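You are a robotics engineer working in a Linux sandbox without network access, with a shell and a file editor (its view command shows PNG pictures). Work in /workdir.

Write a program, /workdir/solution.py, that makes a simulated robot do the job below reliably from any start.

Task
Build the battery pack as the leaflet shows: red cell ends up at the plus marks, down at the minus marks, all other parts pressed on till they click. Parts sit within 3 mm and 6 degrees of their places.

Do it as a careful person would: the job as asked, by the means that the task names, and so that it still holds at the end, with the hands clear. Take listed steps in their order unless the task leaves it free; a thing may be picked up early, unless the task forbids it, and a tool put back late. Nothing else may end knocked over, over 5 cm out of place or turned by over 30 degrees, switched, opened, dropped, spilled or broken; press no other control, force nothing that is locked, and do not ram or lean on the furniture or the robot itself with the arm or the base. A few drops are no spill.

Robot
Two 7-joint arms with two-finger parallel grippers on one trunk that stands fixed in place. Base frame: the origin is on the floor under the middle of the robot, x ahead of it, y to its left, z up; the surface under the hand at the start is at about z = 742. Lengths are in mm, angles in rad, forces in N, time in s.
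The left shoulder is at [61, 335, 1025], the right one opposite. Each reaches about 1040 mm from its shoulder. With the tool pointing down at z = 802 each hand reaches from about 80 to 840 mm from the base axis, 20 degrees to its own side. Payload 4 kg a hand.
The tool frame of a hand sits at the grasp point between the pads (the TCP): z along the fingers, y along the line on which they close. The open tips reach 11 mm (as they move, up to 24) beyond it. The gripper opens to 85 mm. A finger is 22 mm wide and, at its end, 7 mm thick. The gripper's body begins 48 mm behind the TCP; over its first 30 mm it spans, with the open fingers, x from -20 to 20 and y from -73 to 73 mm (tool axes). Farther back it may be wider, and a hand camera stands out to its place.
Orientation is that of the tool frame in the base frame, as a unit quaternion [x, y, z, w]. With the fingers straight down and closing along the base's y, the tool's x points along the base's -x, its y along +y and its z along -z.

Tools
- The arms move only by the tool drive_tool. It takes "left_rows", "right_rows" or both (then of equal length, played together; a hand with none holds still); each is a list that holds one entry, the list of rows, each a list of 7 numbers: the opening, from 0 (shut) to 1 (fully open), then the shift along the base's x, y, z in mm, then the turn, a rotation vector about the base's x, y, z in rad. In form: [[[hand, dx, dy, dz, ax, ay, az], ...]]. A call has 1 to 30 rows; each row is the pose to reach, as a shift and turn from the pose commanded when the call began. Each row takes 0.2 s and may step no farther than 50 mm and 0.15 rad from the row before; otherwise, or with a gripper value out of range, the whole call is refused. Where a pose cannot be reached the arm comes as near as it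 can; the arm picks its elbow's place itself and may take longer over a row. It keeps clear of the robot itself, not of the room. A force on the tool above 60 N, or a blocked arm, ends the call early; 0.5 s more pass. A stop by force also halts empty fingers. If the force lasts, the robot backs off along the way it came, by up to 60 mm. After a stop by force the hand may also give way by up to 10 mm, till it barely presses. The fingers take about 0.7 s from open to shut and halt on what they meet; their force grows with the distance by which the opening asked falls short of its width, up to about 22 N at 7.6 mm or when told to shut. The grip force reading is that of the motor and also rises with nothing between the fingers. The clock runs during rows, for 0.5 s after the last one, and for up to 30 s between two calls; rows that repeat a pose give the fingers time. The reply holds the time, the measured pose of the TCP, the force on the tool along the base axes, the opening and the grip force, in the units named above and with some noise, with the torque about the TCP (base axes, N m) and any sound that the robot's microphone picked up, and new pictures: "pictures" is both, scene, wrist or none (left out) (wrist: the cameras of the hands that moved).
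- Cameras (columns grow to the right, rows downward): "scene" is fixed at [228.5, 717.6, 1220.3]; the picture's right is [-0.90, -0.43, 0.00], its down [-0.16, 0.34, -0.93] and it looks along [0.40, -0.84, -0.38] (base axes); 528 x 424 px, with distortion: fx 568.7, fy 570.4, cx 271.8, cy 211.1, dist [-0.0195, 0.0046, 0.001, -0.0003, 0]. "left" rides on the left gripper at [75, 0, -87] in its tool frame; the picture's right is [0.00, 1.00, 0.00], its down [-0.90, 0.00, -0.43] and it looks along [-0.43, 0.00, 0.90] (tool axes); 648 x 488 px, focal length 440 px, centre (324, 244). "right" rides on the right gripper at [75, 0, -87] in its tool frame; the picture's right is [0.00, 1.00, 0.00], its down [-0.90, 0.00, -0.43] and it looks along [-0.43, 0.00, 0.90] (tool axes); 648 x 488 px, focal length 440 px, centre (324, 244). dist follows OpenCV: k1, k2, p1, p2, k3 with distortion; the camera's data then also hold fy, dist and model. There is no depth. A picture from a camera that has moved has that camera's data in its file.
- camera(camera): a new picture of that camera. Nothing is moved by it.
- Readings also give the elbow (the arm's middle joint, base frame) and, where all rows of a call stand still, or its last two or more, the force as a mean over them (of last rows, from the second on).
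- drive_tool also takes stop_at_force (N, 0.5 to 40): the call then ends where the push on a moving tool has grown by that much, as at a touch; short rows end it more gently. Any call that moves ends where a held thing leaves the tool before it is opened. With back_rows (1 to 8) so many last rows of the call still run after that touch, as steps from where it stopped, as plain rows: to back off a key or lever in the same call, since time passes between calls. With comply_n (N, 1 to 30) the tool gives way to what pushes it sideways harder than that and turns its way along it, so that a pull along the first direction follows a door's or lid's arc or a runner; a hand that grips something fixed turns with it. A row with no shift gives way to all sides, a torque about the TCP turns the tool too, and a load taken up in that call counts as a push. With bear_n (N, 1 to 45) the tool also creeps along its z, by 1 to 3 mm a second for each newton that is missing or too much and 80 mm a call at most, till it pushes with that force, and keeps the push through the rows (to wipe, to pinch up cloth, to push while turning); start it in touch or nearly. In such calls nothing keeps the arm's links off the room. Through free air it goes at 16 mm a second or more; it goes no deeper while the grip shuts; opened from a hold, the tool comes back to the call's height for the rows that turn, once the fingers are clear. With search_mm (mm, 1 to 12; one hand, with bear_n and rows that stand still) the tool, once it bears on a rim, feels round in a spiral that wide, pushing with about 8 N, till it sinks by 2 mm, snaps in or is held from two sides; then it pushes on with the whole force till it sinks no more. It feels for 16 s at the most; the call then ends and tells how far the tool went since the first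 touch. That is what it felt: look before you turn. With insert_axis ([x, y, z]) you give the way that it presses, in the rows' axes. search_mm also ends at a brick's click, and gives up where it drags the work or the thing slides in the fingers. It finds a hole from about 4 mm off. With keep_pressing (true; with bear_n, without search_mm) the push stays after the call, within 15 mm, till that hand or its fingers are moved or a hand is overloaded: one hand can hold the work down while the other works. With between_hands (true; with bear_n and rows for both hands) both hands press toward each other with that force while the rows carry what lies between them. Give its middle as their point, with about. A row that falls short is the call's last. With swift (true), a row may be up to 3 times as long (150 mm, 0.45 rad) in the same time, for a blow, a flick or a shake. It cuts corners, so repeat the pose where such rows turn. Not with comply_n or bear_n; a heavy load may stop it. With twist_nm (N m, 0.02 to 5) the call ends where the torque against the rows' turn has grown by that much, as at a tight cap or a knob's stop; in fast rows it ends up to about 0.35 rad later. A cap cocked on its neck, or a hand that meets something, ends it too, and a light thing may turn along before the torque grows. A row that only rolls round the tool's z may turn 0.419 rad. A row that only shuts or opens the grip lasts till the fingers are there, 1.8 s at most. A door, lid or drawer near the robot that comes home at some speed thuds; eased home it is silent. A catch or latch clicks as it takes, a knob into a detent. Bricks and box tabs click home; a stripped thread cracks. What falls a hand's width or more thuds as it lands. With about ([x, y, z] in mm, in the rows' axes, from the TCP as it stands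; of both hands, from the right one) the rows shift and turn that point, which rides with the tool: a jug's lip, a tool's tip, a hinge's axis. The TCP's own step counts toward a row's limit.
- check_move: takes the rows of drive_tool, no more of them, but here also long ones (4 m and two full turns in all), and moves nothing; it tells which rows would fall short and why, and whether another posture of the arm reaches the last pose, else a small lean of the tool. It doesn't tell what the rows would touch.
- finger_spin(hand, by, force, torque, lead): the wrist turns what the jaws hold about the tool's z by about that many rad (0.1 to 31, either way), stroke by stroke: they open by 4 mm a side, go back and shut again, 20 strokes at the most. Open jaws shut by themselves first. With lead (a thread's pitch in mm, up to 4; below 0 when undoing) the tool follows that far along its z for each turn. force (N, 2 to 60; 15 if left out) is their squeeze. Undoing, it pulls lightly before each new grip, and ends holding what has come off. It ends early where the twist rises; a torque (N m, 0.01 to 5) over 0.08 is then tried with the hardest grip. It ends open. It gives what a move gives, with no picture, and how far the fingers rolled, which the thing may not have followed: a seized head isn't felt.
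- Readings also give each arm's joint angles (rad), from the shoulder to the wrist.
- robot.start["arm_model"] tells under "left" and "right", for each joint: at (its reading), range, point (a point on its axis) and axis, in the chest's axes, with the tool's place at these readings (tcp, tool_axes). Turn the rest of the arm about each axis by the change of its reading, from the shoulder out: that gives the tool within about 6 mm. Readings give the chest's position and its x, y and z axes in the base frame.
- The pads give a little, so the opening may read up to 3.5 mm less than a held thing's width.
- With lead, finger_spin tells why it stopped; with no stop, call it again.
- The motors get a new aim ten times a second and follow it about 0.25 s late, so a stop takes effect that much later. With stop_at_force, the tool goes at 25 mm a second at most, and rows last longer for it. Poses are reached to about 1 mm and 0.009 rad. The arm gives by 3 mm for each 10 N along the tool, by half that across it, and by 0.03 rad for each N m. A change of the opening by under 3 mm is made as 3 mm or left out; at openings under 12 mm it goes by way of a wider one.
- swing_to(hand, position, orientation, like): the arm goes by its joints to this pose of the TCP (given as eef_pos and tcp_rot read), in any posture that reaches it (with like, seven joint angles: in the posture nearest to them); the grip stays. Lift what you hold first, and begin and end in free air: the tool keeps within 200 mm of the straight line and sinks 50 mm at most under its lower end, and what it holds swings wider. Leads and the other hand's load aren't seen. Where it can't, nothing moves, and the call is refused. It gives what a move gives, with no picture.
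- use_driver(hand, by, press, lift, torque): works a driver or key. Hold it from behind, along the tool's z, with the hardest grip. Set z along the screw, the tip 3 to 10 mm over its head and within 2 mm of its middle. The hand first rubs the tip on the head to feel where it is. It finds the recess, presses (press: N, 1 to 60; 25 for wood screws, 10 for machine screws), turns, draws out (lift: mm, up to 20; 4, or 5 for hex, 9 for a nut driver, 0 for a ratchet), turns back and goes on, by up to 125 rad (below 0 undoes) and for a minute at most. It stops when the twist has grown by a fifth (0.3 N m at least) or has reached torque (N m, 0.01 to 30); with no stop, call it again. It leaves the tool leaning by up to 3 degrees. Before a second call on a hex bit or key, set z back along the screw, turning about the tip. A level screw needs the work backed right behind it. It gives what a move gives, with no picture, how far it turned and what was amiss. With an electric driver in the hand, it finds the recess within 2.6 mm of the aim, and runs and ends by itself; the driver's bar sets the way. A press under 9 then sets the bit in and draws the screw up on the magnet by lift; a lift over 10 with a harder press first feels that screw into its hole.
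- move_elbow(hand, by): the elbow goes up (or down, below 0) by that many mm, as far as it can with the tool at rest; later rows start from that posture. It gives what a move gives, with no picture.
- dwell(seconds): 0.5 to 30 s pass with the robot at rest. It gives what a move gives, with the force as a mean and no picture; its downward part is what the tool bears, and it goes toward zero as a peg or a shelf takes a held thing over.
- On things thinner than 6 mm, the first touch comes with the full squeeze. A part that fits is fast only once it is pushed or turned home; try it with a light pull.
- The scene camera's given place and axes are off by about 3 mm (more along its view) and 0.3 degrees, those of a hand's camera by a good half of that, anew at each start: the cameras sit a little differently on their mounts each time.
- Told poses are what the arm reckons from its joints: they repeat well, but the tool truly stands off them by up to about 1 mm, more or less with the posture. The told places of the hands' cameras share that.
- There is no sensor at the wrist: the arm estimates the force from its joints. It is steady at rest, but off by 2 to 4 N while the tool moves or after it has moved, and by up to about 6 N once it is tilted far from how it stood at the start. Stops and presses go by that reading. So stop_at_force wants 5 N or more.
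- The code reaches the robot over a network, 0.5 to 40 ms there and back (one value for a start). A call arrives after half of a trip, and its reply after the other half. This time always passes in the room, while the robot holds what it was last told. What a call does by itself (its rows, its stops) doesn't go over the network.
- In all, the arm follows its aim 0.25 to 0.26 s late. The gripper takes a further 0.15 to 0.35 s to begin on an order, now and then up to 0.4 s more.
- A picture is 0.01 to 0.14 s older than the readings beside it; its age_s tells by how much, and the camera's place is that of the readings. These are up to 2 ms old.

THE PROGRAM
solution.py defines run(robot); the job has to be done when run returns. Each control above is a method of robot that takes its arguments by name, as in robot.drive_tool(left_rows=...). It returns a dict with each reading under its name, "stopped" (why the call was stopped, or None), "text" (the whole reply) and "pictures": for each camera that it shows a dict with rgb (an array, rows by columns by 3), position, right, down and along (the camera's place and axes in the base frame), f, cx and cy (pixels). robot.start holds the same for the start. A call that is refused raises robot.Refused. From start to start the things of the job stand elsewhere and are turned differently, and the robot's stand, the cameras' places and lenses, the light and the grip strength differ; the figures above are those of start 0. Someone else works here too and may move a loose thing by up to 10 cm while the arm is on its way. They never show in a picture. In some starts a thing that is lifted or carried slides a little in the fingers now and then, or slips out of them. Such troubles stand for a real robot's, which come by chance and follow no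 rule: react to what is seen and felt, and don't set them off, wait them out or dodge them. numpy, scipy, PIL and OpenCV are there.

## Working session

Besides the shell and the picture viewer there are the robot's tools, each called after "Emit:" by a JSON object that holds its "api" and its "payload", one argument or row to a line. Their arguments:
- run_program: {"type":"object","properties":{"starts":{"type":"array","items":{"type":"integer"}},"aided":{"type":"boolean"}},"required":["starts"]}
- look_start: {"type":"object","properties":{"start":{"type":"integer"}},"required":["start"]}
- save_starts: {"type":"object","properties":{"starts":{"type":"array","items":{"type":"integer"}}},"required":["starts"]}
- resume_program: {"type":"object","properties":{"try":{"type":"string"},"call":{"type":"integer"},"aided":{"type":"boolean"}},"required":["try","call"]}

Start 0 reads:
time_s: 0.0
left_eef_pos: [535.0, 93.7, 1001.4]
left_tcp_rot: [0.0, 1.0, 0.0, 0.0]
left_contact_force: [0.0, 0.0, 0.0]
left_moment: [0.0, 0.0, 0.0]
left_width: 85.2
left_grasp_force: 0.0
left_joint angles: [0.188, 0.616, -0.51, 1.22, 0.291, 1.375, 2.468]
left_elbow: [298.0, 291.1, 1369.9]
right_eef_pos: [463.0, -284.1, 1017.9]
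right_tcp_rot: [-0.001, 1.0, 0.0, 0.0]
right_contact_force: [0.0, 0.0, 0.0]
right_moment: [0.0, 0.0, 0.0]
right_width: 85.2
right_grasp_force: 0.1
right_joint angles: [-0.421, 0.346, -0.724, 1.627, 0.237, 1.26, 2.794]
right_elbow: [183.9, -392.9, 1422.2]
chest position: [0.1, -0.0, 1024.7]
chest axes: [[1.0, 0.0004, 0.0], [-0.0004, 1.0, 0.0], [0.0, 0.0, 1.0]]
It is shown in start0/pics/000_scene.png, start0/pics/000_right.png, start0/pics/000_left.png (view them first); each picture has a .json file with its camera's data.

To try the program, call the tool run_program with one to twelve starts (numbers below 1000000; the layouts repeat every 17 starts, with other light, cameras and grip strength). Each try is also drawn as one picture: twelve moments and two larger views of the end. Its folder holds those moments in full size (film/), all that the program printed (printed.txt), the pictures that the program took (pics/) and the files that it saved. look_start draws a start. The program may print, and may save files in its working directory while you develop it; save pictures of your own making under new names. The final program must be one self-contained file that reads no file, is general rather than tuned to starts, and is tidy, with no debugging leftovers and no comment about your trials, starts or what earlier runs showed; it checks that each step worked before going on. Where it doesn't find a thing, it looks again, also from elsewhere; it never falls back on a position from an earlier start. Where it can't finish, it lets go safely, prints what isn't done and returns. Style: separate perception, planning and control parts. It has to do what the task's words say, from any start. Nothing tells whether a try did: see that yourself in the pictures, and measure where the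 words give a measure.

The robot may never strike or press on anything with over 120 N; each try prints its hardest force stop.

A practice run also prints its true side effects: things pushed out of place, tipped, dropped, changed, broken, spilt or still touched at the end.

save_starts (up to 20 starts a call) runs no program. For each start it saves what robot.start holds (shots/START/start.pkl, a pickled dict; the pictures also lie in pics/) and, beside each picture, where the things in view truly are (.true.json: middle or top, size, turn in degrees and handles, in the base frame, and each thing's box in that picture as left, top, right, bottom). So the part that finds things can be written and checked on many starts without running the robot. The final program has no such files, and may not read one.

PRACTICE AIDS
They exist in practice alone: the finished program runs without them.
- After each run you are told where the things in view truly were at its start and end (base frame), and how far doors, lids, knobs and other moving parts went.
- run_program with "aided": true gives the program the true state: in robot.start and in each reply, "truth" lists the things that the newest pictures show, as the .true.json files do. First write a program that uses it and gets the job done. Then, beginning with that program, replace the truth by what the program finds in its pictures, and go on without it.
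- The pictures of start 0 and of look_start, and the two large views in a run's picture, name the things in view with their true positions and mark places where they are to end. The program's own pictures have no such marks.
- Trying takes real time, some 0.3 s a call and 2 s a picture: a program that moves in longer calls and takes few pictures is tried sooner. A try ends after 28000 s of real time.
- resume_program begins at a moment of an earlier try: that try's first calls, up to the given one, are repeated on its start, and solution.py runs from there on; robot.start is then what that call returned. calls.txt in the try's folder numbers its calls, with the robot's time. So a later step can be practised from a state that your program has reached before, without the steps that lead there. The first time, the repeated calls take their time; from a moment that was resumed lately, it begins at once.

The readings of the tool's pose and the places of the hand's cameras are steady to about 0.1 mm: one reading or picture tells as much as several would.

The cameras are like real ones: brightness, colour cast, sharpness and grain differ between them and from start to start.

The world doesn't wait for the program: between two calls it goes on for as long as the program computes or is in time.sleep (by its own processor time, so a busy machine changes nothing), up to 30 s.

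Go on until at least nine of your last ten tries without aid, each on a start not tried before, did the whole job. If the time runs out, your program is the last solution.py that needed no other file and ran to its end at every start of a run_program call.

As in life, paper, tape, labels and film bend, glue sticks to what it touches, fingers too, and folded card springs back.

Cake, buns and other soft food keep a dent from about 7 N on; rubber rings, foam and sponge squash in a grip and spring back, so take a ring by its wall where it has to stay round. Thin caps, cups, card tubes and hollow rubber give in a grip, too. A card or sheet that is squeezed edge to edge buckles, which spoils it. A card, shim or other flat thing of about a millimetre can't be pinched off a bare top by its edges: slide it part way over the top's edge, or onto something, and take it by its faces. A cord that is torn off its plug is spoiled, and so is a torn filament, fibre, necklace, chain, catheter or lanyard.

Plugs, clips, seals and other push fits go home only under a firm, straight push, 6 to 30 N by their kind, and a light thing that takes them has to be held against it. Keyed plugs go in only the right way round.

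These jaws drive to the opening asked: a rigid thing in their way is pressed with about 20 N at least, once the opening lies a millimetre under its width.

```bash
cd /workdir; ls -laR . | head -50; for f in start0/pics/*.json; do echo $f; cat $f; echo; done; nproc; free -g; python3 -c "import cv2, scipy, numpy, sys; print(sys.version, cv2.__version__, scipy.__version__, numpy.__version__)"
```

```text
.:
total 16
drwxr-xr-x  4 agent agent 4096 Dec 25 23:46 .
drwxr-xr-x 22 root  root  4096 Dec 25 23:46 ..
drwxr-xr-x  2 agent agent 4096 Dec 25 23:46 pics
drwxr-xr-x  3 agent agent 4096 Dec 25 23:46 start0

./pics:
total 8
drwxr-xr-x 2 agent agent 4096 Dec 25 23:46 .
drwxr-xr-x 4 agent agent 4096 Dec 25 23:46 ..

./start0:
total 12
drwxr-xr-x 3 agent agent 4096 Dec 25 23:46 .
drwxr-xr-x 4 agent agent 4096 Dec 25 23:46 ..
drwxr-xr-x 2 agent agent 4096 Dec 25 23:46 pics

./start0/pics:
total 1180
drwxr-xr-x 2 agent agent   4096 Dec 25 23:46 .
drwxr-xr-x 3 agent agent   4096 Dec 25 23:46 ..
-rw-r--r-- 1 agent agent    191 Jan  1  1970 000_left.json
-rw-r--r-- 1 agent agent 393346 Jan  1  1970 000_left.png
-rw-r--r-- 1 agent agent    194 Jan  1  1970 000_right.json
-rw-r--r-- 1 agent agent 419867 Jan  1  1970 000_right.png
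-rw-r--r-- 1 agent agent    273 Jan  1  1970 000_scene.json
-rw-r--r-- 1 agent agent 367664 Jan  1  1970 000_scene.png
start0/pics/000_left.json
{"position": [459.7, 93.6, 1089.9], "right": [-0.0008, 1.0, -0.0001], "down": [0.9023, 0.0008, 0.431], "along": [0.431, 0.0003, -0.9023], "f": 439.8, "cx": 324.0, "cy": 244.0, "age_s": 0.042}
start0/pics/000_right.json
{"position": [387.7, -284.1, 1104.1], "right": [-0.0014, 1.0, 0.0001], "down": [0.9026, 0.0012, 0.4305], "along": [0.4305, 0.0007, -0.9026], "f": 439.8, "cx": 324.0, "cy": 244.0, "age_s": 0.042}
start0/pics/000_scene.json
{"position": [228.5, 717.6, 1220.3], "right": [-0.9023, -0.431, 0.0], "down": [-0.1627, 0.3406, -0.926], "along": [0.3991, -0.8356, -0.3775], "f": 568.7, "cx": 271.8, "cy": 211.1, "fy": 570.4, "dist": [-0.0195, 0.0046, 0.001, -0.0003, 0], "model": "radial", "age_s": 0.085}
2
               total        used        free      shared  buff/cache   available
Mem:               3           0           3           0           0           3
Swap:              0           0           0
3.13.15 (main, Aug  5 2026, 12:25:43) [GCC 15.3.0] 4.12.0 1.16.1 2.3.5
```

View /workdir/start0/pics/000_scene.png

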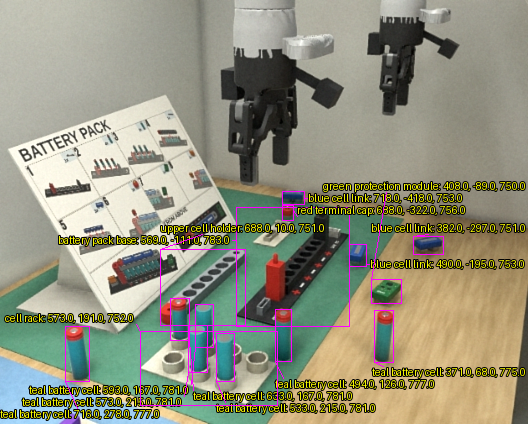

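View /workdir/start0/pics/000_right.png

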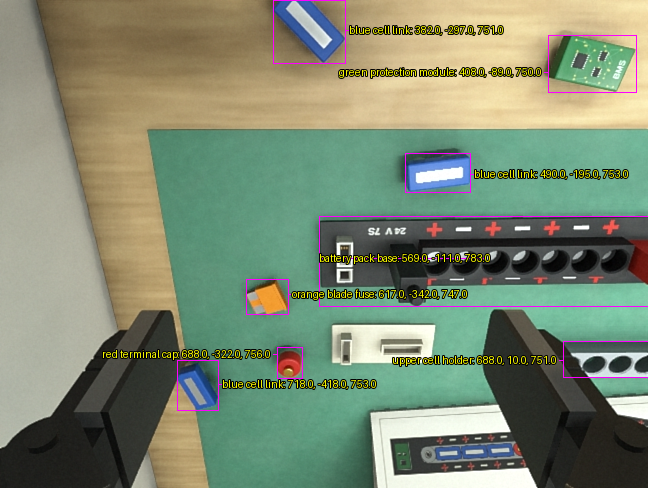

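View /workdir/start0/pics/000_left.png

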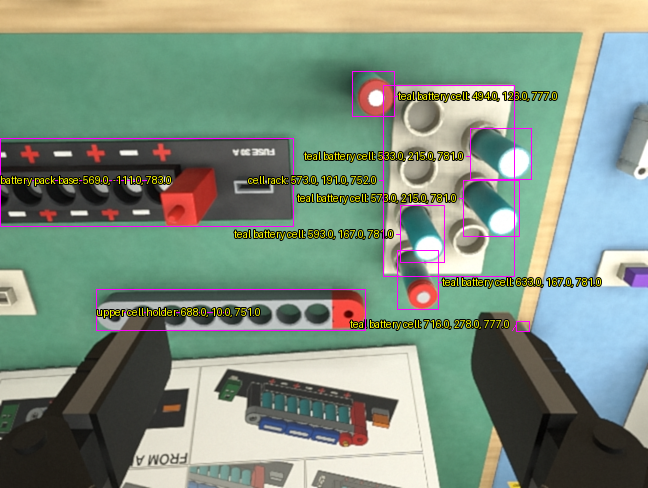

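Emit:
{"api": "save_starts", "payload": {
  "starts": [0,1,2,3,4,5,6,7,8,9,10,11,12,13,14,15,16]
}}

```text
shots/0: start.pkl, pics/000_scene.true.json, pics/000_right.true.json, pics/000_left.true.json
shots/1: start.pkl, pics/000_scene.true.json, pics/000_right.true.json, pics/000_left.true.json
shots/2: start.pkl, pics/000_scene.true.json, pics/000_right.true.json, pics/000_left.true.json
shots/3: start.pkl, pics/000_scene.true.json, pics/000_right.true.json, pics/000_left.true.json
shots/4: start.pkl, pics/000_scene.true.json, pics/000_right.true.json, pics/000_left.true.json
shots/5: start.pkl, pics/000_scene.true.json, pics/000_right.true.json, pics/000_left.true.json
shots/6: start.pkl, pics/000_scene.true.json, pics/000_right.true.json, pics/000_left.true.json
shots/7: start.pkl, pics/000_scene.true.json, pics/000_right.true.json, pics/000_left.true.json
shots/8: start.pkl, pics/000_scene.true.json, pics/000_right.true.json, pics/000_left.true.json
shots/9: start.pkl, pics/000_scene.true.json, pics/000_right.true.json, pics/000_left.true.json
shots/10: start.pkl, pics/000_scene.true.json, pics/000_right.true.json, pics/000_left.true.json
shots/11: start.pkl, pics/000_scene.true.json, pics/000_right.true.json, pics/000_left.true.json
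shots/12: start.pkl, pics/000_scene.true.json, pics/000_right.true.json, pics/000_left.true.json
shots/13: start.pkl, pics/000_scene.true.json, pics/000_right.true.json, pics/000_left.true.json
shots/14: start.pkl, pics/000_scene.true.json, pics/000_right.true.json, pics/000_left.true.json
shots/15: start.pkl, pics/000_scene.true.json, pics/000_right.true.json, pics/000_left.true.json
shots/16: start.pkl, pics/000_scene.true.json, pics/000_right.true.json, pics/000_left.true.json
```

Emit:
{"api": "look_start", "payload": {
  "start": 1
}}

```text
time_s: 0.0
left_eef_pos: [442.3, 125.1, 1085.5]
left_tcp_rot: [0.0, 1.0, 0.0, 0.0]
left_contact_force: [0.0, 0.0, 0.0]
left_moment: [0.0, 0.0, 0.0]
left_width: 85.3
left_grasp_force: 0.1
left_joint angles: [0.127, 0.339, -0.529, 1.368, 0.169, 1.48, 2.494]
left_elbow: [197.2, 318.8, 1423.0]
right_eef_pos: [482.2, -319.3, 1097.1]
right_tcp_rot: [0.0, 1.0, 0.0, 0.001]
right_contact_force: [0.0, 0.0, 0.0]
right_moment: [0.0, 0.0, 0.0]
right_width: 85.3
right_grasp_force: 0.0
right_joint angles: [0.806, 0.408, 1.204, 1.415, -0.379, 1.571, -2.773]
right_elbow: [186.0, -211.9, 1409.0]
chest position: [0.2, -0.1, 1024.9]
chest axes: [[1.0, 0.0004, 0.0], [-0.0004, 1.0, 0.0], [0.0, 0.0, 1.0]]
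pictures: runs/002_start1/pics/000_scene.png, runs/002_start1/pics/000_right.png, runs/002_start1/pics/000_left.png
```

```bash
cd /workdir; ls; ls shots/0 shots/0/pics runs/*; cat shots/0/pics/000_scene.true.json; echo; python3 -c "
import pickle
s=pickle.load(open('shots/0/start.pkl','rb'))
for k,v in s.items():
    if k=='pictures':
        for c,p in v.items(): print(c,{kk:(vv.shape if kk=='rgb' else vv) for kk,vv in p.items()})
    else: print(k,repr(v))
"
```

```text
pics
runs
shots
start0
runs/002_start1:
pics

shots/0:
pics
start.pkl

shots/0/pics:
000_left.json
000_left.png
000_left.true.json
000_right.json
000_right.png
000_right.true.json
000_scene.json
000_scene.png
000_scene.true.json
{"time_s": 0.0, "things": [{"name": "battery pack base", "centre": [569.0, -111.0, 783.0], "size": [358.0, 68.0, 83.0], "yaw": -89.0, "tilt": 0, "foot_top_z": [742.0, 825.0], "box": [236, 207, 349, 326]}, {"name": "teal battery cell", "centre": [371.0, 68.0, 775.0], "size": [21.0, 21.0, 70.0], "yaw": 99.0, "tilt": 0, "foot_top_z": [740.0, 810.0], "box": [374, 310, 393, 362]}, {"name": "teal battery cell", "centre": [494.0, 126.0, 777.0], "size": [21.0, 21.0, 70.0], "yaw": 106.0, "tilt": 0, "foot_top_z": [742.0, 812.0], "box": [275, 309, 291, 361]}, {"name": "teal battery cell", "centre": [593.0, 167.0, 781.0], "size": [21.0, 21.0, 70.0], "yaw": -90.0, "tilt": 180, "foot_top_z": [746.0, 816.0], "box": [195, 304, 213, 347]}, {"name": "teal battery cell", "centre": [633.0, 167.0, 781.0], "size": [21.0, 21.0, 70.0], "yaw": -90.0, "tilt": 0, "foot_top_z": [746.0, 816.0], "box": [170, 298, 189, 340]}, {"name": "teal battery cell", "centre": [533.0, 215.0, 781.0], "size": [21.0, 21.0, 70.0], "yaw": -90.0, "tilt": 180, "foot_top_z": [746.0, 816.0], "box": [216, 333, 234, 381]}, {"name":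 "teal battery cell", "centre": [573.0, 215.0, 781.0], "size": [21.0, 21.0, 70.0], "yaw": -90.0, "tilt": 180, "foot_top_z": [746.0, 816.0], "box": [188, 325, 207, 372]}, {"name": "teal battery cell", "centre": [716.0, 278.0, 777.0], "size": [21.0, 21.0, 70.0], "yaw": -76.0, "tilt": 0, "foot_top_z": [742.0, 812.0], "box": [65, 326, 89, 381]}, {"name": "upper cell holder", "centre": [688.0, 10.0, 751.0], "size": [242.0, 31.0, 18.0], "yaw": -89.0, "tilt": 0, "foot_top_z": [742.0, 760.0], "box": [160, 249, 245, 325]}, {"name": "blue cell link", "centre": [718.0, -418.0, 753.0], "size": [50.0, 23.0, 23.0], "yaw": 19.0, "tilt": 0, "foot_top_z": [742.0, 765.0], "box": [282, 191, 304, 204]}, {"name": "blue cell link", "centre": [382.0, -297.0, 751.0], "size": [50.0, 23.0, 23.0], "yaw": 46.0, "tilt": 0, "foot_top_z": [740.0, 763.0], "box": [413, 236, 443, 254]}, {"name": "blue cell link", "centre": [490.0, -195.0, 753.0], "size": [50.0, 23.0, 23.0], "yaw": 97.0, "tilt": 0, "foot_top_z": [742.0, 765.0], "box": [349, 244, 366, 266]}, {"name": "red terminal cap", "centre": [688.0, -322.0, 756.0], "size": [24.0, 24.0, 29.0], "yaw": 62.0, "tilt": 0, "foot_top_z": [742.0, 771.0], "box": [282, 205, 293, 220]}, {"name": "green protection module", "centre": [408.0, -89.0, 750.0], "size": [30.0, 50.0, 20.0], "yaw": 169.0, "tilt": 0, "foot_top_z": [740.0, 760.0], "box": [371, 279, 401, 303]}, {"name": "orange blade fuse", "centre": [617.0, -342.0, 747.0], "size": [31.0, 10.0, 32.0], "yaw": -160.0, "tilt": 88, "foot_top_z": [741.0, 753.0]}, {"name": "cell rack", "centre": [573.0, 191.0, 752.0], "size": [160.0, 88.0, 20.0], "yaw": 0.0, "tilt": 0, "foot_top_z": [742.0, 762.0], "box": [140, 331, 277, 405]}]}
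stopped None
text 'time_s: 0.0\nleft_eef_pos: [535.0, 93.7, 1001.4]\nleft_tcp_rot: [0.0, 1.0, 0.0, 0.0]\nleft_contact_force: [0.0, 0.0, 0.0]\nleft_moment: [0.0, 0.0, 0.0]\nleft_width: 85.2\nleft_grasp_force: 0.0\nleft_joint angles: [0.188, 0.616, -0.51, 1.22, 0.291, 1.375, 2.468]\nleft_elbow: [298.0, 291.1, 1369.9]\nright_eef_pos: [463.0, -284.1, 1017.9]\nright_tcp_rot: [-0.001, 1.0, 0.0, 0.0]\nright_contact_force: [0.0, 0.0, 0.0]\nright_moment: [0.0, 0.0, 0.0]\nright_width: 85.2\nright_grasp_force: 0.1\nright_joint angles: [-0.421, 0.346, -0.724, 1.627, 0.237, 1.26, 2.794]\nright_elbow: [183.9, -392.9, 1422.2]\nchest position: [0.1, -0.0, 1024.7]\nchest axes: [[1.0, 0.0004, 0.0], [-0.0004, 1.0, 0.0], [0.0, 0.0, 1.0]]'
time_s 0.0
left_eef_pos [535.0, 93.7, 1001.4]
left_tcp_rot [0.0, 1.0, 0.0, 0.0]
left_contact_force [0.0, 0.0, 0.0]
left_moment [0.0, 0.0, 0.0]
left_width 85.2
left_grasp_force 0.0
left_joint angles [0.188, 0.616, -0.51, 1.22, 0.291, 1.375, 2.468]
left_elbow [298.0, 291.1, 1369.9]
right_eef_pos [463.0, -284.1, 1017.9]
right_tcp_rot [-0.001, 1.0, 0.0, 0.0]
right_contact_force [0.0, 0.0, 0.0]
right_moment [0.0, 0.0, 0.0]
right_width 85.2
right_grasp_force 0.1
right_joint angles [-0.421, 0.346, -0.724, 1.627, 0.237, 1.26, 2.794]
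right_elbow [183.9, -392.9, 1422.2]
chest position [0.1, -0.0, 1024.7]
chest axes [[1.0, 0.0004, 0.0], [-0.0004, 1.0, 0.0], [0.0, 0.0, 1.0]]
scene {'position': array([ 228.5,  717.6, 1220.3]), 'right': array([-0.9023, -0.431 ,  0.    ]), 'down': array([-0.1627,  0.3406, -0.926 ]), 'along': array([ 0.3991, -0.8356, -0.3775]), 'f': 568.7, 'cx': 271.8, 'cy': 211.1, 'fy': 570.4, 'dist': array([-0.0195,  0.0046,  0.001 , -0.0003,  0.    ]), 'model': 'radial', 'age_s': 0.085, 'rgb': (424, 528, 3)}
right {'position': array([ 387.7, -284.1, 1104.1]), 'right': array([-1.4e-03,  1.0e+00,  1.0e-04]), 'down': array([0.9026, 0.0012, 0.4305]), 'along': array([ 4.305e-01,  7.000e-04, -9.026e-01]), 'f': 439.8, 'cx': 324.0, 'cy': 244.0, 'age_s': 0.042, 'rgb': (488, 648, 3)}
left {'position': array([ 459.7,   93.6, 1089.9]), 'right': array([-8.e-04,  1.e+00, -1.e-04]), 'down': array([9.023e-01, 8.000e-04, 4.310e-01]), 'along': array([ 4.310e-01,  3.000e-04, -9.023e-01]), 'f': 439.8, 'cx': 324.0, 'cy': 244.0, 'age_s': 0.042, 'rgb': (488, 648, 3)}
arm_model {'left': {'at': [0.18762, 0.61645, -0.50894, 1.21981, 0.29112, 1.37549, 2.46842], 'range': [[-3.05433, 3.05433], [-2.19911, 2.19911], [-3.05433, 3.05433], [0.03491, 2.53073], [-3.05433, 3.05433], [-2.04204, 2.04204], [-3.05433, 3.05433]], 'point': [[60.0, 330.0, -128.4], [61.0, 335.3, 0.0], [181.7, 318.8, 171.7], [297.6, 291.2, 345.1], [454.0, 158.7, 306.6], [535.2, 93.8, 286.1], [535.1, 93.6, 118.7]], 'axis': [[0.0, 0.0, -1.0], [0.1866, 0.9824, 0.0], [0.5679, -0.1079, 0.816], [0.5536, 0.7837, -0.2817], [0.7673, -0.6115, -0.1934], [0.6232, 0.782, -0.0001], [0.0005, -0.0005, -1.0]], 'slides': [False, False, False, False, False, False, False], 'tcp': [535.2, 93.5, -23.4], 'tool_axes': [[-1.0, -0.0004, -0.0005], [-0.0004, 1.0, -0.0005], [0.0005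, -0.0005, -1.0]]}, 'right': {'at': [-0.41993, 0.34505, -0.72414, 1.62734, 0.23771, 1.25995, 2.79445], 'range': [[-3.05433, 3.05433], [-2.19911, 2.19911], [-3.05433, 3.05433], [0.03491, 2.53073], [-3.05433, 3.05433], [-2.04204, 2.04204], [-3.05433, 3.05433]], 'point': [[60.0, -330.0, -128.4], [57.8, -334.9, 0.0], [120.2, -369.7, 198.0], [183.5, -392.8, 397.4], [368.3, -319.1, 335.0], [463.1, -284.5, 302.6], [463.0, -284.4, 135.1]], 'axis': [[0.0, 0.0, 1.0], [0.4077, 0.9131, 0.0], [-0.3089, 0.1379, -0.941], [-0.2638, 0.9382, 0.2241], [-0.8949, -0.3248, 0.3062], [-0.3412, 0.94, 0.0], [0.0003, 0.0001, 1.0]], 'slides': [False, False, False, False, False, False, False], 'tcp': [462.9, -284.4, -6.9], 'tool_axes': [[-1.0, -0.001, 0.0003], [-0.001, 1.0, -0.0001], [-0.0003, -0.0001, -1.0]]}}
```

View /workdir/runs/002_start1/pics/000_scene.png

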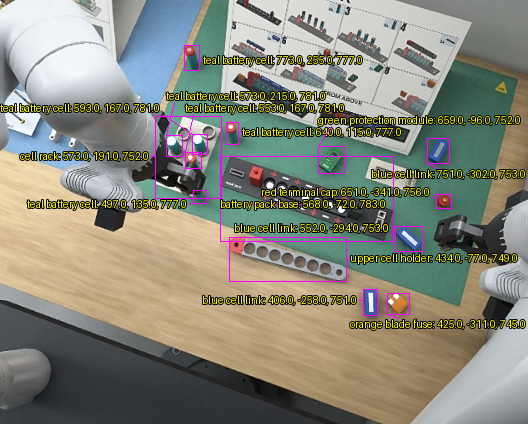

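View /workdir/runs/002_start1/pics/000_left.png

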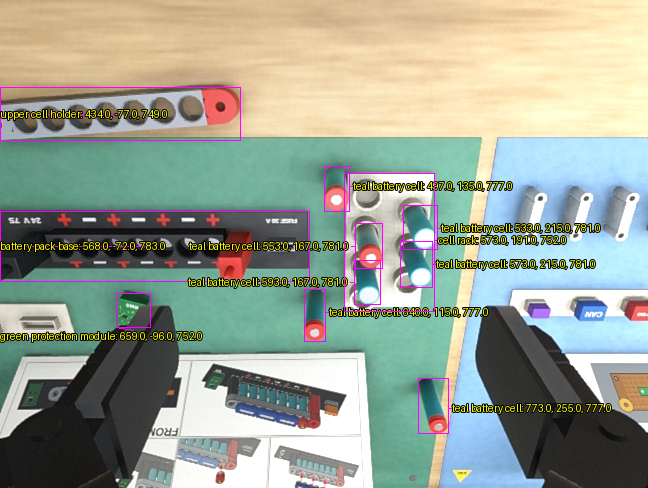

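View /workdir/runs/002_start1/pics/000_right.png

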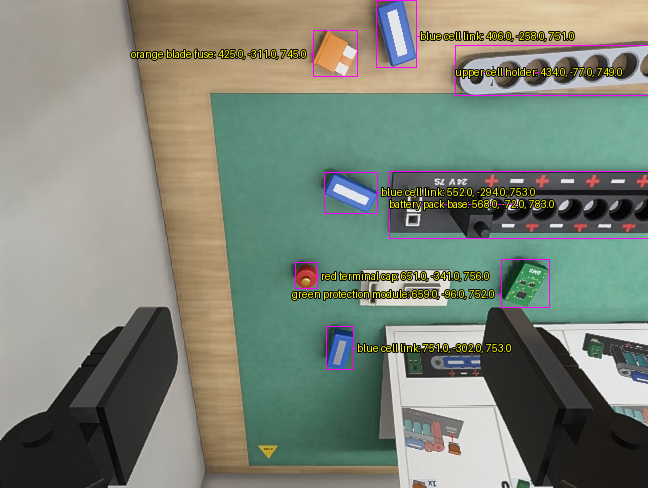

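```bash
cd /workdir; mkdir -p dev; cat > dev/tab.py <<'E'
import json,pickle,numpy as np
for s in range(17):
    st=pickle.load(open(f'shots/{s}/start.pkl','rb'))
    seen={}
    for c in ['scene','left','right']:
        for t in json.load(open(f'shots/{s}/pics/000_{c}.true.json'))['things']:
            seen[(t['name'],tuple(t['centre']))]=t
    print('==',s,'L',st['left_eef_pos'],'R',st['right_eef_pos'],'cam',st['pictures']['scene']['position'],st['pictures']['scene']['f'],st['pictures']['left']['f'],st['pictures']['right']['f'], st['pictures']['left'].get('dist'), st['chest position'])
    for k in sorted(seen):
        t=seen[k]; print('   ',t['name'],t['centre'],t['yaw'],t['tilt'],t['foot_top_z'], {kk:v for kk,v in t.items() if kk not in('name','centre','size','yaw','tilt','foot_top_z','box')} or '')
E
python3 dev/tab.py
```

```text
== 0 L [535.0, 93.7, 1001.4] R [463.0, -284.1, 1017.9] cam [ 228.5  717.6 1220.3] 568.7 439.8 439.8 None [0.1, -0.0, 1024.7]
    battery pack base [569.0, -111.0, 783.0] -89.0 0 [742.0, 825.0] 
    blue cell link [382.0, -297.0, 751.0] 46.0 0 [740.0, 763.0] 
    blue cell link [490.0, -195.0, 753.0] 97.0 0 [742.0, 765.0] 
    blue cell link [718.0, -418.0, 753.0] 19.0 0 [742.0, 765.0] 
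    cell rack [573.0, 191.0, 752.0] 0.0 0 [742.0, 762.0] 
    green protection module [408.0, -89.0, 750.0] 169.0 0 [740.0, 760.0] 
    orange blade fuse [617.0, -342.0, 747.0] -160.0 88 [741.0, 753.0] 
    red terminal cap [688.0, -322.0, 756.0] 62.0 0 [742.0, 771.0] 
    teal battery cell [371.0, 68.0, 775.0] 99.0 0 [740.0, 810.0] 
    teal battery cell [494.0, 126.0, 777.0] 106.0 0 [742.0, 812.0] 
    teal battery cell [533.0, 215.0, 781.0] -90.0 180 [746.0, 816.0] 
    teal battery cell [573.0, 215.0, 781.0] -90.0 180 [746.0, 816.0] 
    teal battery cell [593.0, 167.0, 781.0] -90.0 180 [746.0, 816.0] 
    teal battery cell [633.0, 167.0, 781.0] -90.0 0 [746.0, 816.0] 
    teal battery cell [716.0, 278.0, 777.0] -76.0 0 [742.0, 812.0] 
    upper cell holder [688.0, 10.0, 751.0] -89.0 0 [742.0, 760.0] 
== 1 L [442.3, 125.1, 1085.5] R [482.2, -319.3, 1097.1] cam [ 316.7  -88.2 1740.6] 493.2 439.8 439.8 None [0.2, -0.1, 1024.9]
    battery pack base [568.0, -72.0, 783.0] -90.0 0 [742.0, 825.0] 
    blue cell link [406.0, -258.0, 751.0] 19.0 0 [740.0, 763.0] 
    blue cell link [552.0, -294.0, 753.0] -115.0 0 [742.0, 765.0] 
    blue cell link [751.0, -302.0, 753.0] 168.0 0 [742.0, 765.0] 
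    cell rack [573.0, 191.0, 752.0] 0.0 0 [742.0, 762.0] 
    green protection module [659.0, -96.0, 752.0] -107.0 0 [742.0, 762.0] 
    orange blade fuse [425.0, -311.0, 745.0] -27.0 88 [739.0, 751.0] 
    red terminal cap [651.0, -341.0, 756.0] 25.0 0 [742.0, 771.0] 
    teal battery cell [497.0, 135.0, 777.0] 168.0 0 [742.0, 812.0] 
    teal battery cell [533.0, 215.0, 781.0] -90.0 180 [746.0, 816.0] 
    teal battery cell [553.0, 167.0, 781.0] -90.0 0 [746.0, 816.0] 
    teal battery cell [573.0, 215.0, 781.0] -90.0 180 [746.0, 816.0] 
    teal battery cell [593.0, 167.0, 781.0] -90.0 180 [746.0, 816.0] 
    teal battery cell [640.0, 115.0, 777.0] 52.0 0 [742.0, 812.0] 
    teal battery cell [773.0, 255.0, 777.0] 160.0 0 [742.0, 812.0] 
    upper cell holder [434.0, -77.0, 749.0] -86.0 0 [740.0, 758.0] 
== 2 L [453.4, 76.2, 1065.1] R [436.8, -323.6, 1080.1] cam [ 315.9  -74.1 1783.4] 425.1 439.8 439.8 None [-0.2, -0.2, 1024.8]
    battery pack base [672.0, -180.0, 783.0] -90.0 0 [742.0, 825.0] 
    blue cell link [449.0, -233.0, 751.0] 109.0 0 [740.0, 763.0] 
    blue cell link [509.0, -109.0, 751.0] -17.0 0 [740.0, 763.0] 
    blue cell link [590.0, -354.0, 753.0] 135.0 0 [742.0, 765.0] 
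    cell rack [667.0, 102.0, 752.0] 2.0 0 [742.0, 762.0] 
    green protection module [698.0, -442.0, 752.0] 123.0 0 [742.0, 762.0] 
    orange blade fuse [617.0, -443.0, 747.0] -55.0 88 [741.0, 753.0] 
    red terminal cap [595.0, -138.0, 756.0] -54.0 0 [742.0, 771.0] 
    teal battery cell [587.0, -87.0, 777.0] 118.0 0 [742.0, 812.0] 
    teal battery cell [626.0, 125.0, 781.0] -88.0 180 [746.0, 816.0] 
    teal battery cell [648.0, 78.0, 781.0] -88.0 0 [746.0, 816.0] 
    teal battery cell [666.0, 126.0, 781.0] -88.0 180 [746.0, 816.0] 
    teal battery cell [687.0, 79.0, 781.0] -88.0 180 [746.0, 816.0] 
    teal battery cell [757.0, 35.0, 777.0] -149.0 0 [742.0, 812.0] 
    teal battery cell [802.0, 103.0, 777.0] -14.0 0 [742.0, 812.0] 
    upper cell holder [773.0, -130.0, 751.0] -81.0 0 [742.0, 760.0] 
== 3 L [488.3, 238.4, 1067.9] R [432.8, -157.2, 1054.0] cam [  62.   412.2 1627.4] 568.7 439.8 439.8 None [0.0, 0.1, 1024.9]
    battery pack base [561.0, -113.0, 783.0] -95.0 0 [742.0, 825.0] 
    blue cell link [387.0, -30.0, 751.0] -56.0 0 [740.0, 763.0] 
    blue cell link [568.0, -378.0, 753.0] -2.0 0 [742.0, 765.0] 
    blue cell link [810.0, -367.0, 753.0] 85.0 0 [742.0, 765.0] 
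    green protection module [411.0, -344.0, 750.0] 149.0 0 [740.0, 760.0] 
    orange blade fuse [362.0, -207.0, 745.0] -23.0 88 [739.0, 751.0] 
    red terminal cap [477.0, -162.0, 756.0] 128.0 0 [742.0, 771.0] 
    teal battery cell [551.0, 240.0, 781.0] -94.0 180 [746.0, 816.0] 
    teal battery cell [568.0, 191.0, 781.0] -94.0 0 [746.0, 816.0] 
    teal battery cell [579.0, 103.0, 777.0] 121.0 0 [742.0, 812.0] 
    teal battery cell [591.0, 238.0, 781.0] -94.0 180 [746.0, 816.0] 
    teal battery cell [608.0, 188.0, 781.0] -94.0 180 [746.0, 816.0] 
    teal battery cell [662.0, 238.0, 781.0] 35.0 0 [746.0, 816.0] 
    teal battery cell [759.0, 192.0, 777.0] -148.0 0 [742.0, 812.0] 
    upper cell holder [685.0, 3.0, 751.0] -87.0 0 [742.0, 760.0] 
    white spacer bar [533.0, 336.0, 754.0] -93.0 0 [742.0, 766.0] 
== 4 L [500.4, 210.2, 1010.8] R [405.2, -217.1, 1089.0] cam [ 312.   681.5 1339.4] 505.0 439.8 439.8 None [-0.0, -0.1, 1024.8]
    battery pack base [615.0, -113.0, 783.0] -92.0 0 [742.0, 825.0] 
    blue cell link [373.0, -231.0, 751.0] 130.0 0 [740.0, 763.0] 
    blue cell link [430.0, -162.0, 751.0] 168.0 0 [740.0, 763.0] 
    blue cell link [642.0, -343.0, 753.0] 100.0 0 [742.0, 765.0] 
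    green protection module [562.0, -376.0, 752.0] -14.0 0 [742.0, 762.0] 
    orange blade fuse [461.0, -289.0, 745.0] -77.0 88 [739.0, 751.0] 
    red terminal cap [542.0, -199.0, 756.0] -69.0 0 [742.0, 771.0] 
    teal battery cell [443.0, 7.0, 775.0] 104.0 0 [740.0, 810.0] 
    teal battery cell [602.0, 170.0, 781.0] -93.0 180 [746.0, 816.0] 
    teal battery cell [620.0, 121.0, 781.0] -93.0 0 [746.0, 816.0] 
    teal battery cell [642.0, 168.0, 781.0] -93.0 180 [746.0, 816.0] 
    teal battery cell [660.0, 119.0, 781.0] -93.0 180 [746.0, 816.0] 
    teal battery cell [700.0, 117.0, 781.0] -93.0 0 [746.0, 816.0] 
    teal battery cell [725.0, 254.0, 777.0] -48.0 0 [742.0, 812.0] 
    upper cell holder [732.0, -59.0, 751.0] -96.0 0 [742.0, 760.0] 
    white spacer bar [583.0, 286.0, 754.0] -93.0 0 [742.0, 766.0] 
== 5 L [439.9, 136.6, 1057.9] R [411.6, -205.9, 1080.6] cam [ 141.3  834.6 1679.2] 568.7 439.8 439.8 None [0.1, 0.1, 1024.9]
    battery pack base [352.0, 29.0, 781.0] -85.0 0 [740.0, 823.0] 
    blue cell link [420.0, -202.0, 751.0] -131.0 0 [740.0, 763.0] 
    blue cell link [544.0, -146.0, 753.0] -23.0 0 [742.0, 765.0] 
    blue cell link [549.0, -90.0, 753.0] 4.0 0 [742.0, 765.0] 
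    cell rack [573.0, 191.0, 752.0] 0.0 0 [742.0, 762.0] 
    green protection module [444.0, -280.0, 751.0] 56.0 4 [739.0, 763.0] 
    orange blade fuse [572.0, -247.0, 748.0] 17.0 75 [738.0, 758.0] 
    red terminal cap [511.0, -348.0, 756.0] -70.0 0 [742.0, 771.0] 
    teal battery cell [512.0, 22.0, 777.0] -100.0 0 [742.0, 812.0] 
    teal battery cell [533.0, 215.0, 781.0] -90.0 180 [746.0, 816.0] 
    teal battery cell [553.0, 167.0, 781.0] -90.0 0 [746.0, 816.0] 
    teal battery cell [558.0, 87.0, 777.0] -45.0 0 [742.0, 812.0] 
    teal battery cell [573.0, 215.0, 781.0] -90.0 180 [746.0, 816.0] 
    teal battery cell [593.0, 167.0, 781.0] -90.0 180 [746.0, 816.0] 
    teal battery cell [736.0, 172.0, 777.0] -6.0 0 [742.0, 812.0] 
    upper cell holder [659.0, 8.0, 751.0] -93.0 0 [742.0, 760.0] 
== 6 L [447.0, 107.9, 1077.5] R [527.4, -256.3, 1005.6] cam [ 187.5  664.  1440.1] 568.7 439.8 439.8 None [-0.1, 0.0, 1025.1]
    battery pack base [388.0, -23.0, 783.0] -113.0 0 [740.0, 825.0] 
    blue cell link [417.0, -260.0, 751.0] 5.0 0 [740.0, 763.0] 
    blue cell link [582.0, -48.0, 753.0] -29.0 0 [742.0, 765.0] 
    blue cell link [780.0, -334.0, 753.0] -161.0 0 [742.0, 765.0] 
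    fuse stand [673.0, -228.0, 750.0] 0.0 0 [742.0, 758.0] 
    green protection module [558.0, -304.0, 752.0] 4.0 0 [742.0, 762.0] 
    orange blade fuse [568.0, -201.0, 747.0] -137.0 88 [741.0, 753.0] 
    red terminal cap [617.0, -306.0, 756.0] 173.0 0 [742.0, 771.0] 
    teal battery cell [527.0, 183.0, 781.0] -89.0 0 [746.0, 816.0] 
    teal battery cell [546.0, 232.0, 781.0] -89.0 180 [746.0, 816.0] 
    teal battery cell [576.0, 111.0, 752.0] -177.0 90 [740.0, 765.0] 
    teal battery cell [586.0, 233.0, 781.0] -89.0 180 [746.0, 816.0] 
    teal battery cell [607.0, 186.0, 781.0] -89.0 180 [746.0, 816.0] 
    teal battery cell [713.0, 87.0, 777.0] 75.0 0 [742.0, 812.0] 
    teal battery cell [721.0, 202.0, 777.0] -87.0 0 [742.0, 812.0] 
    upper cell holder [668.0, -21.0, 751.0] -90.0 0 [742.0, 760.0] 
== 7 L [488.7, 535.7, 1023.5] R [471.7, -412.8, 1052.6] cam [ 265.1   97.9 1936.7] 499.6 439.8 439.8 None [-0.1, -0.1, 1024.8]
    battery pack base [585.0, -189.0, 783.0] -91.0 0 [742.0, 825.0] 
    blue cell link [481.0, -484.0, 753.0] 90.0 0 [742.0, 765.0] 
    blue cell link [557.0, -469.0, 753.0] 89.0 0 [742.0, 765.0] 
    blue cell link [690.0, -473.0, 753.0] 62.0 0 [742.0, 765.0] 
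    bus tap base [548.0, 499.0, 782.0] -90.0 0 [742.0, 822.0] 
    green protection module [490.0, -158.0, 752.0] 163.0 0 [742.0, 762.0] 
    orange blade fuse [812.0, -471.0, 747.0] 45.0 88 [741.0, 753.0] 
    red terminal cap [625.0, -476.0, 756.0] 77.0 0 [742.0, 771.0] 
    teal battery cell [300.0, -46.0, 775.0] 147.0 0 [740.0, 810.0] 
    teal battery cell [533.0, 115.0, 781.0] -90.0 180 [746.0, 816.0] 
    teal battery cell [553.0, 67.0, 781.0] -90.0 0 [746.0, 816.0] 
    teal battery cell [573.0, 115.0, 781.0] -90.0 180 [746.0, 816.0] 
    teal battery cell [593.0, 67.0, 781.0] -90.0 180 [746.0, 816.0] 
    teal battery cell [643.0, 25.0, 777.0] 4.0 0 [742.0, 812.0] 
    teal battery cell [659.0, 177.0, 777.0] -107.0 0 [742.0, 812.0] 
    upper cell holder [684.0, -138.0, 751.0] -91.0 0 [742.0, 760.0] 
== 8 L [534.7, 96.4, 1010.7] R [442.2, -316.4, 1082.3] cam [  98.2  334.8 1485.6] 483.0 439.8 439.8 None [-0.1, 0.1, 1024.8]
    battery pack base [568.0, -172.0, 783.0] -90.0 0 [742.0, 825.0] 
    blue cell link [404.0, -212.0, 751.0] -168.0 0 [740.0, 763.0] 
    blue cell link [521.0, -438.0, 753.0] 57.0 0 [742.0, 765.0] 
    blue cell link [682.0, -496.0, 753.0] 24.0 0 [742.0, 765.0] 
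    cell rack [582.0, 87.0, 752.0] -2.0 0 [742.0, 762.0] 
    green protection module [637.0, -428.0, 752.0] 47.0 0 [742.0, 762.0] 
    orange blade fuse [496.0, -359.0, 747.0] -50.0 88 [741.0, 753.0] 
    red terminal cap [411.0, -384.0, 754.0] -4.0 0 [740.0, 769.0] 
    teal battery cell [496.0, 7.0, 777.0] -129.0 0 [742.0, 812.0] 
    teal battery cell [543.0, 113.0, 781.0] -92.0 180 [746.0, 816.0] 
    teal battery cell [561.0, 64.0, 781.0] -92.0 0 [746.0, 816.0] 
    teal battery cell [583.0, 111.0, 781.0] -92.0 180 [746.0, 816.0] 
    teal battery cell [601.0, 63.0, 781.0] -92.0 180 [746.0, 816.0] 
    teal battery cell [700.0, 47.0, 766.0] -125.0 64 [738.0, 795.0] 
    teal battery cell [713.0, 105.0, 752.0] 85.0 90 [738.0, 767.0] 
    upper cell holder [371.0, -83.0, 750.0] -4.0 1 [740.0, 760.0] 
== 9 L [529.2, 121.4, 1014.7] R [526.4, -341.5, 997.5] cam [ 148.1  776.5 1094.2] 520.7 439.8 439.8 None [-0.0, -0.0, 1024.7]
    battery pack base [397.0, -73.0, 783.0] -19.0 0 [740.0, 825.0] 
    blue cell link [396.0, -237.0, 751.0] 169.0 0 [740.0, 763.0] 
    blue cell link [467.0, -297.0, 753.0] -45.0 0 [742.0, 765.0] 
    blue cell link [750.0, -315.0, 753.0] 90.0 0 [742.0, 765.0] 
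    cell rack [576.0, 211.0, 752.0] 1.0 0 [742.0, 762.0] 
    green protection module [833.0, -301.0, 752.0] -85.0 0 [742.0, 762.0] 
    orange blade fuse [627.0, -192.0, 747.0] -40.0 88 [741.0, 753.0] 
    red terminal cap [580.0, -347.0, 756.0] 111.0 0 [742.0, 771.0] 
    teal battery cell [536.0, 234.0, 781.0] -89.0 180 [746.0, 816.0] 
    teal battery cell [556.0, 187.0, 781.0] -89.0 0 [746.0, 816.0] 
    teal battery cell [576.0, 235.0, 781.0] -89.0 180 [746.0, 816.0] 
    teal battery cell [583.0, 61.0, 777.0] -97.0 0 [742.0, 812.0] 
    teal battery cell [596.0, 187.0, 781.0] -89.0 180 [746.0, 816.0] 
    teal battery cell [646.0, 234.0, 781.0] 146.0 0 [746.0, 816.0] 
    teal battery cell [703.0, 184.0, 752.0] 95.0 90 [738.0, 767.0] 
    upper cell holder [634.0, -11.0, 751.0] -93.0 0 [742.0, 760.0] 
== 10 L [435.6, 147.0, 1097.6] R [490.7, -234.8, 1066.1] cam [ 350.7  563.8 1487.3] 522.9 439.8 439.8 None [-0.1, -0.1, 1024.8]
    battery pack base [545.0, -90.0, 783.0] -96.0 0 [742.0, 825.0] 
    blue cell link [381.0, -153.0, 751.0] -170.0 0 [740.0, 763.0] 
    blue cell link [532.0, -345.0, 753.0] -81.0 0 [742.0, 765.0] 
    blue cell link [610.0, -332.0, 753.0] 126.0 0 [742.0, 765.0] 
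    fuse stand [673.0, -227.0, 750.0] 0.0 0 [742.0, 758.0] 
    green protection module [430.0, 39.0, 750.0] -31.0 0 [740.0, 760.0] 
    orange blade fuse [768.0, -308.0, 747.0] 75.0 88 [741.0, 753.0] 
    red terminal cap [421.0, -253.0, 754.0] 161.0 0 [740.0, 769.0] 
    teal battery cell [500.0, 147.0, 781.0] -89.0 0 [746.0, 816.0] 
    teal battery cell [519.0, 195.0, 781.0] -89.0 180 [746.0, 816.0] 
    teal battery cell [540.0, 147.0, 781.0] -89.0 0 [746.0, 816.0] 
    teal battery cell [559.0, 195.0, 781.0] -89.0 180 [746.0, 816.0] 
    teal battery cell [580.0, 148.0, 781.0] -89.0 180 [746.0, 816.0] 
    teal battery cell [686.0, 163.0, 777.0] 154.0 0 [742.0, 812.0] 
    teal battery cell [717.0, 247.0, 777.0] -22.0 0 [742.0, 812.0] 
    upper cell holder [663.0, -14.0, 751.0] -83.0 0 [742.0, 760.0] 
== 11 L [428.7, 166.1, 1055.5] R [468.3, -275.6, 1018.9] cam [ 367.1  480.4 1580.5] 543.7 439.8 439.8 None [-0.1, 0.1, 1024.8]
    battery pack base [519.0, -41.0, 783.0] -10.0 0 [740.0, 825.0] 
    blue cell link [450.0, -385.0, 751.0] -156.0 0 [740.0, 763.0] 
    blue cell link [505.0, -200.0, 751.0] -89.0 0 [740.0, 763.0] 
    blue cell link [611.0, -223.0, 753.0] 169.0 0 [742.0, 765.0] 
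    green protection module [829.0, -438.0, 752.0] 106.0 0 [742.0, 762.0] 
    orange blade fuse [698.0, -154.0, 747.0] -27.0 88 [741.0, 753.0] 
    red terminal cap [754.0, -366.0, 756.0] 153.0 0 [742.0, 771.0] 
    teal battery cell [453.0, 93.0, 775.0] 11.0 0 [740.0, 810.0] 
    teal battery cell [633.0, 165.0, 781.0] -90.0 180 [746.0, 816.0] 
    teal battery cell [653.0, 117.0, 781.0] -90.0 0 [746.0, 816.0] 
    teal battery cell [673.0, 165.0, 781.0] -90.0 180 [746.0, 816.0] 
    teal battery cell [693.0, 117.0, 781.0] -90.0 180 [746.0, 816.0] 
    teal battery cell [751.0, 169.0, 781.0] -176.0 0 [746.0, 816.0] 
    teal battery cell [817.0, 87.0, 777.0] -88.0 0 [742.0, 812.0] 
    upper cell holder [763.0, -43.0, 751.0] -95.0 0 [742.0, 760.0] 
    white spacer bar [633.0, 286.0, 754.0] -93.0 0 [742.0, 766.0] 
== 12 L [426.2, 173.0, 1073.5] R [512.6, -179.7, 1018.4] cam [ 210.4 -267.  2058.9] 568.7 439.8 439.8 None [0.0, 0.1, 1024.8]
    battery pack base [583.0, -56.0, 783.0] -95.0 0 [742.0, 825.0] 
    blue cell link [380.0, -32.0, 751.0] -113.0 0 [740.0, 763.0] 
    blue cell link [484.0, 17.0, 753.0] 48.0 0 [742.0, 765.0] 
    blue cell link [559.0, -365.0, 753.0] 129.0 0 [742.0, 765.0] 
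    fuse stand [688.0, -267.0, 750.0] -6.0 0 [742.0, 758.0] 
    green protection module [721.0, -294.0, 752.0] 5.0 34 [735.0, 769.0] 
    orange blade fuse [368.0, -123.0, 745.0] -174.0 88 [739.0, 751.0] 
    red terminal cap [500.0, -299.0, 756.0] -136.0 0 [742.0, 771.0] 
    teal battery cell [477.0, 191.0, 752.0] 91.0 90 [738.0, 767.0] 
    teal battery cell [499.0, 89.0, 777.0] -45.0 0 [742.0, 812.0] 
    teal battery cell [565.0, 217.0, 781.0] -88.0 180 [746.0, 816.0] 
    teal battery cell [604.0, 219.0, 781.0] -88.0 180 [746.0, 816.0] 
    teal battery cell [626.0, 172.0, 781.0] -88.0 180 [746.0, 816.0] 
    teal battery cell [654.0, 109.0, 753.0] -10.0 90 [738.0, 767.0] 
    teal battery cell [667.0, 236.0, 781.0] -3.0 0 [746.0, 816.0] 
    upper cell holder [687.0, -33.0, 751.0] -86.0 0 [742.0, 760.0] 
== 13 L [528.1, 127.6, 1017.8] R [462.3, -286.0, 1080.7] cam [ 290.3  944.2 1625.4] 568.7 439.8 439.8 None [-0.0, -0.0, 1024.9]
    battery pack base [492.0, -171.0, 783.0] -130.0 0 [740.0, 825.0] 
    blue cell link [445.0, -360.0, 751.0] -175.0 0 [740.0, 763.0] 
    blue cell link [722.0, -62.0, 753.0] -74.0 0 [742.0, 765.0] 
    blue cell link [928.0, -328.0, 753.0] 68.0 0 [742.0, 765.0] 
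    cell rack [673.0, 191.0, 752.0] 0.0 0 [742.0, 762.0] 
    green protection module [695.0, -408.0, 752.0] 24.0 0 [742.0, 762.0] 
    orange blade fuse [750.0, -322.0, 747.0] 35.0 88 [741.0, 753.0] 
    red terminal cap [771.0, -391.0, 756.0] 167.0 0 [742.0, 771.0] 
    teal battery cell [611.0, 70.0, 777.0] 97.0 0 [742.0, 812.0] 
    teal battery cell [633.0, 215.0, 781.0] -90.0 180 [746.0, 816.0] 
    teal battery cell [673.0, 215.0, 781.0] -90.0 180 [746.0, 816.0] 
    teal battery cell [677.0, -23.0, 777.0] -7.0 0 [742.0, 812.0] 
    teal battery cell [693.0, 167.0, 781.0] -90.0 180 [746.0, 816.0] 
    teal battery cell [805.0, 151.0, 777.0] 118.0 0 [742.0, 812.0] 
    teal battery cell [815.0, 227.0, 777.0] 53.0 0 [742.0, 812.0] 
    upper cell holder [803.0, -2.0, 751.0] 82.0 0 [742.0, 760.0] 
== 14 L [525.0, 140.7, 999.6] R [470.9, -347.4, 1022.3] cam [ 268.5 -167.5 1729.7] 456.2 439.8 439.8 None [0.1, 0.2, 1024.7]
    battery pack base [643.0, -172.0, 783.0] 88.0 0 [742.0, 825.0] 
    blue cell link [463.0, -280.0, 751.0] 20.0 0 [740.0, 763.0] 
    blue cell link [731.0, -367.0, 753.0] -3.0 0 [742.0, 765.0] 
    blue cell link [748.0, -438.0, 753.0] -42.0 0 [742.0, 765.0] 
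    cell rack [610.0, 160.0, 752.0] 2.0 0 [742.0, 762.0] 
    green protection module [451.0, -81.0, 750.0] 41.0 0 [740.0, 760.0] 
    orange blade fuse [563.0, -199.0, 747.0] -153.0 88 [741.0, 753.0] 
    red terminal cap [687.0, -423.0, 756.0] 23.0 0 [742.0, 771.0] 
    teal battery cell [562.0, 52.0, 777.0] 67.0 0 [742.0, 812.0] 
    teal battery cell [569.0, 183.0, 781.0] -88.0 180 [746.0, 816.0] 
    teal battery cell [591.0, 136.0, 781.0] -88.0 0 [746.0, 816.0] 
    teal battery cell [609.0, 184.0, 781.0] -88.0 180 [746.0, 816.0] 
    teal battery cell [631.0, 137.0, 781.0] -88.0 180 [746.0, 816.0] 
    teal battery cell [638.0, 85.0, 777.0] 115.0 0 [742.0, 812.0] 
    teal battery cell [774.0, 14.0, 777.0] -53.0 0 [742.0, 812.0] 
    upper cell holder [720.0, -88.0, 751.0] -92.0 0 [742.0, 760.0] 
== 15 L [455.5, 63.4, 1098.1] R [473.0, -423.2, 1009.8] cam [ 165.7  516.1 1364. ] 568.7 439.8 439.8 None [0.0, -0.1, 1024.9]
    battery pack base [546.0, -205.0, 783.0] -87.0 0 [742.0, 825.0] 
    blue cell link [409.0, -468.0, 751.0] 57.0 0 [740.0, 763.0] 
    blue cell link [519.0, -543.0, 753.0] -44.0 4 [740.0, 766.0] 
    blue cell link [545.0, -454.0, 753.0] 146.0 0 [742.0, 765.0] 
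    fuse stand [673.0, -327.0, 750.0] 0.0 0 [742.0, 758.0] 
    green protection module [668.0, -135.0, 752.0] 82.0 0 [742.0, 762.0] 
    orange blade fuse [789.0, -358.0, 747.0] -123.0 88 [741.0, 753.0] 
    red terminal cap [658.0, -486.0, 756.0] -118.0 0 [742.0, 771.0] 
    teal battery cell [326.0, -40.0, 775.0] -104.0 0 [740.0, 810.0] 
    teal battery cell [583.0, 98.0, 781.0] -91.0 180 [746.0, 816.0] 
    teal battery cell [603.0, 50.0, 781.0] -91.0 0 [746.0, 816.0] 
    teal battery cell [623.0, 98.0, 781.0] -91.0 180 [746.0, 816.0] 
    teal battery cell [635.0, 207.0, 777.0] -78.0 0 [742.0, 812.0] 
    teal battery cell [643.0, 50.0, 781.0] -91.0 180 [746.0, 816.0] 
    teal battery cell [682.0, 49.0, 781.0] -91.0 0 [746.0, 816.0] 
    upper cell holder [432.0, -115.0, 750.0] 72.0 2 [740.0, 761.0] 
== 16 L [499.9, 213.0, 1007.2] R [487.9, -240.3, 1021.7] cam [ 238.1   17.5 1761.5] 506.8 439.8 439.8 None [0.1, -0.1, 1024.9]
    battery pack base [667.0, -72.0, 783.0] -92.0 0 [742.0, 825.0] 
    blue cell link [467.0, -307.0, 751.0] -161.0 0 [740.0, 763.0] 
    blue cell link [563.0, -39.0, 753.0] -110.0 0 [742.0, 765.0] 
    blue cell link [749.0, -125.0, 753.0] 64.0 0 [742.0, 765.0] 
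    green protection module [435.0, -150.0, 750.0] 179.0 0 [740.0, 760.0] 
    orange blade fuse [704.0, -364.0, 747.0] 132.0 88 [741.0, 753.0] 
    red terminal cap [622.0, -294.0, 756.0] 169.0 0 [742.0, 771.0] 
    teal battery cell [592.0, 83.0, 777.0] 134.0 0 [742.0, 812.0] 
    teal battery cell [618.0, 102.0, 752.0] 167.0 90 [738.0, 767.0] 
    teal battery cell [633.0, 215.0, 781.0] -90.0 180 [746.0, 816.0] 
    teal battery cell [673.0, 215.0, 781.0] -90.0 180 [746.0, 816.0] 
    teal battery cell [693.0, 167.0, 781.0] -90.0 180 [746.0, 816.0] 
    teal battery cell [736.0, 67.0, 777.0] -10.0 0 [742.0, 812.0] 
    teal battery cell [757.0, 283.0, 753.0] -4.0 90 [738.0, 767.0] 
    upper cell holder [790.0, 125.0, 751.0] -88.0 0 [742.0, 760.0] 
    white spacer bar [633.0, 336.0, 754.0] -93.0 0 [742.0, 766.0] 
```

```bash
cd /workdir; cat > dev/mont.py <<'E'
import sys,cv2,numpy as np
def mont(files,out,cols,scale=1.0):
    ims=[cv2.imread(f) if isinstance(f,str) else f for f in files]
    h=max(i.shape[0] for i in ims); w=max(i.shape[1] for i in ims)
    rows=(len(ims)+cols-1)//cols
    M=np.zeros((rows*h,cols*w,3),np.uint8)
    for k,i in enumerate(ims):
        M[k//cols*h:k//cols*h+i.shape[0],k%cols*w:k%cols*w+i.shape[1]]=i
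    if scale!=1: M=cv2.resize(M,None,fx=scale,fy=scale,interpolation=cv2.INTER_AREA if scale<1 else cv2.INTER_CUBIC)
    cv2.imwrite(out,M)
if __name__=='__main__':
    mont(sys.argv[4:],sys.argv[1],int(sys.argv[2]),float(sys.argv[3]))
E
python3 dev/mont.py dev/m1.png 3 1 shots/{2,3,4,5,6,7,8,9,10}/pics/000_scene.png
```

```text
(no output)
```

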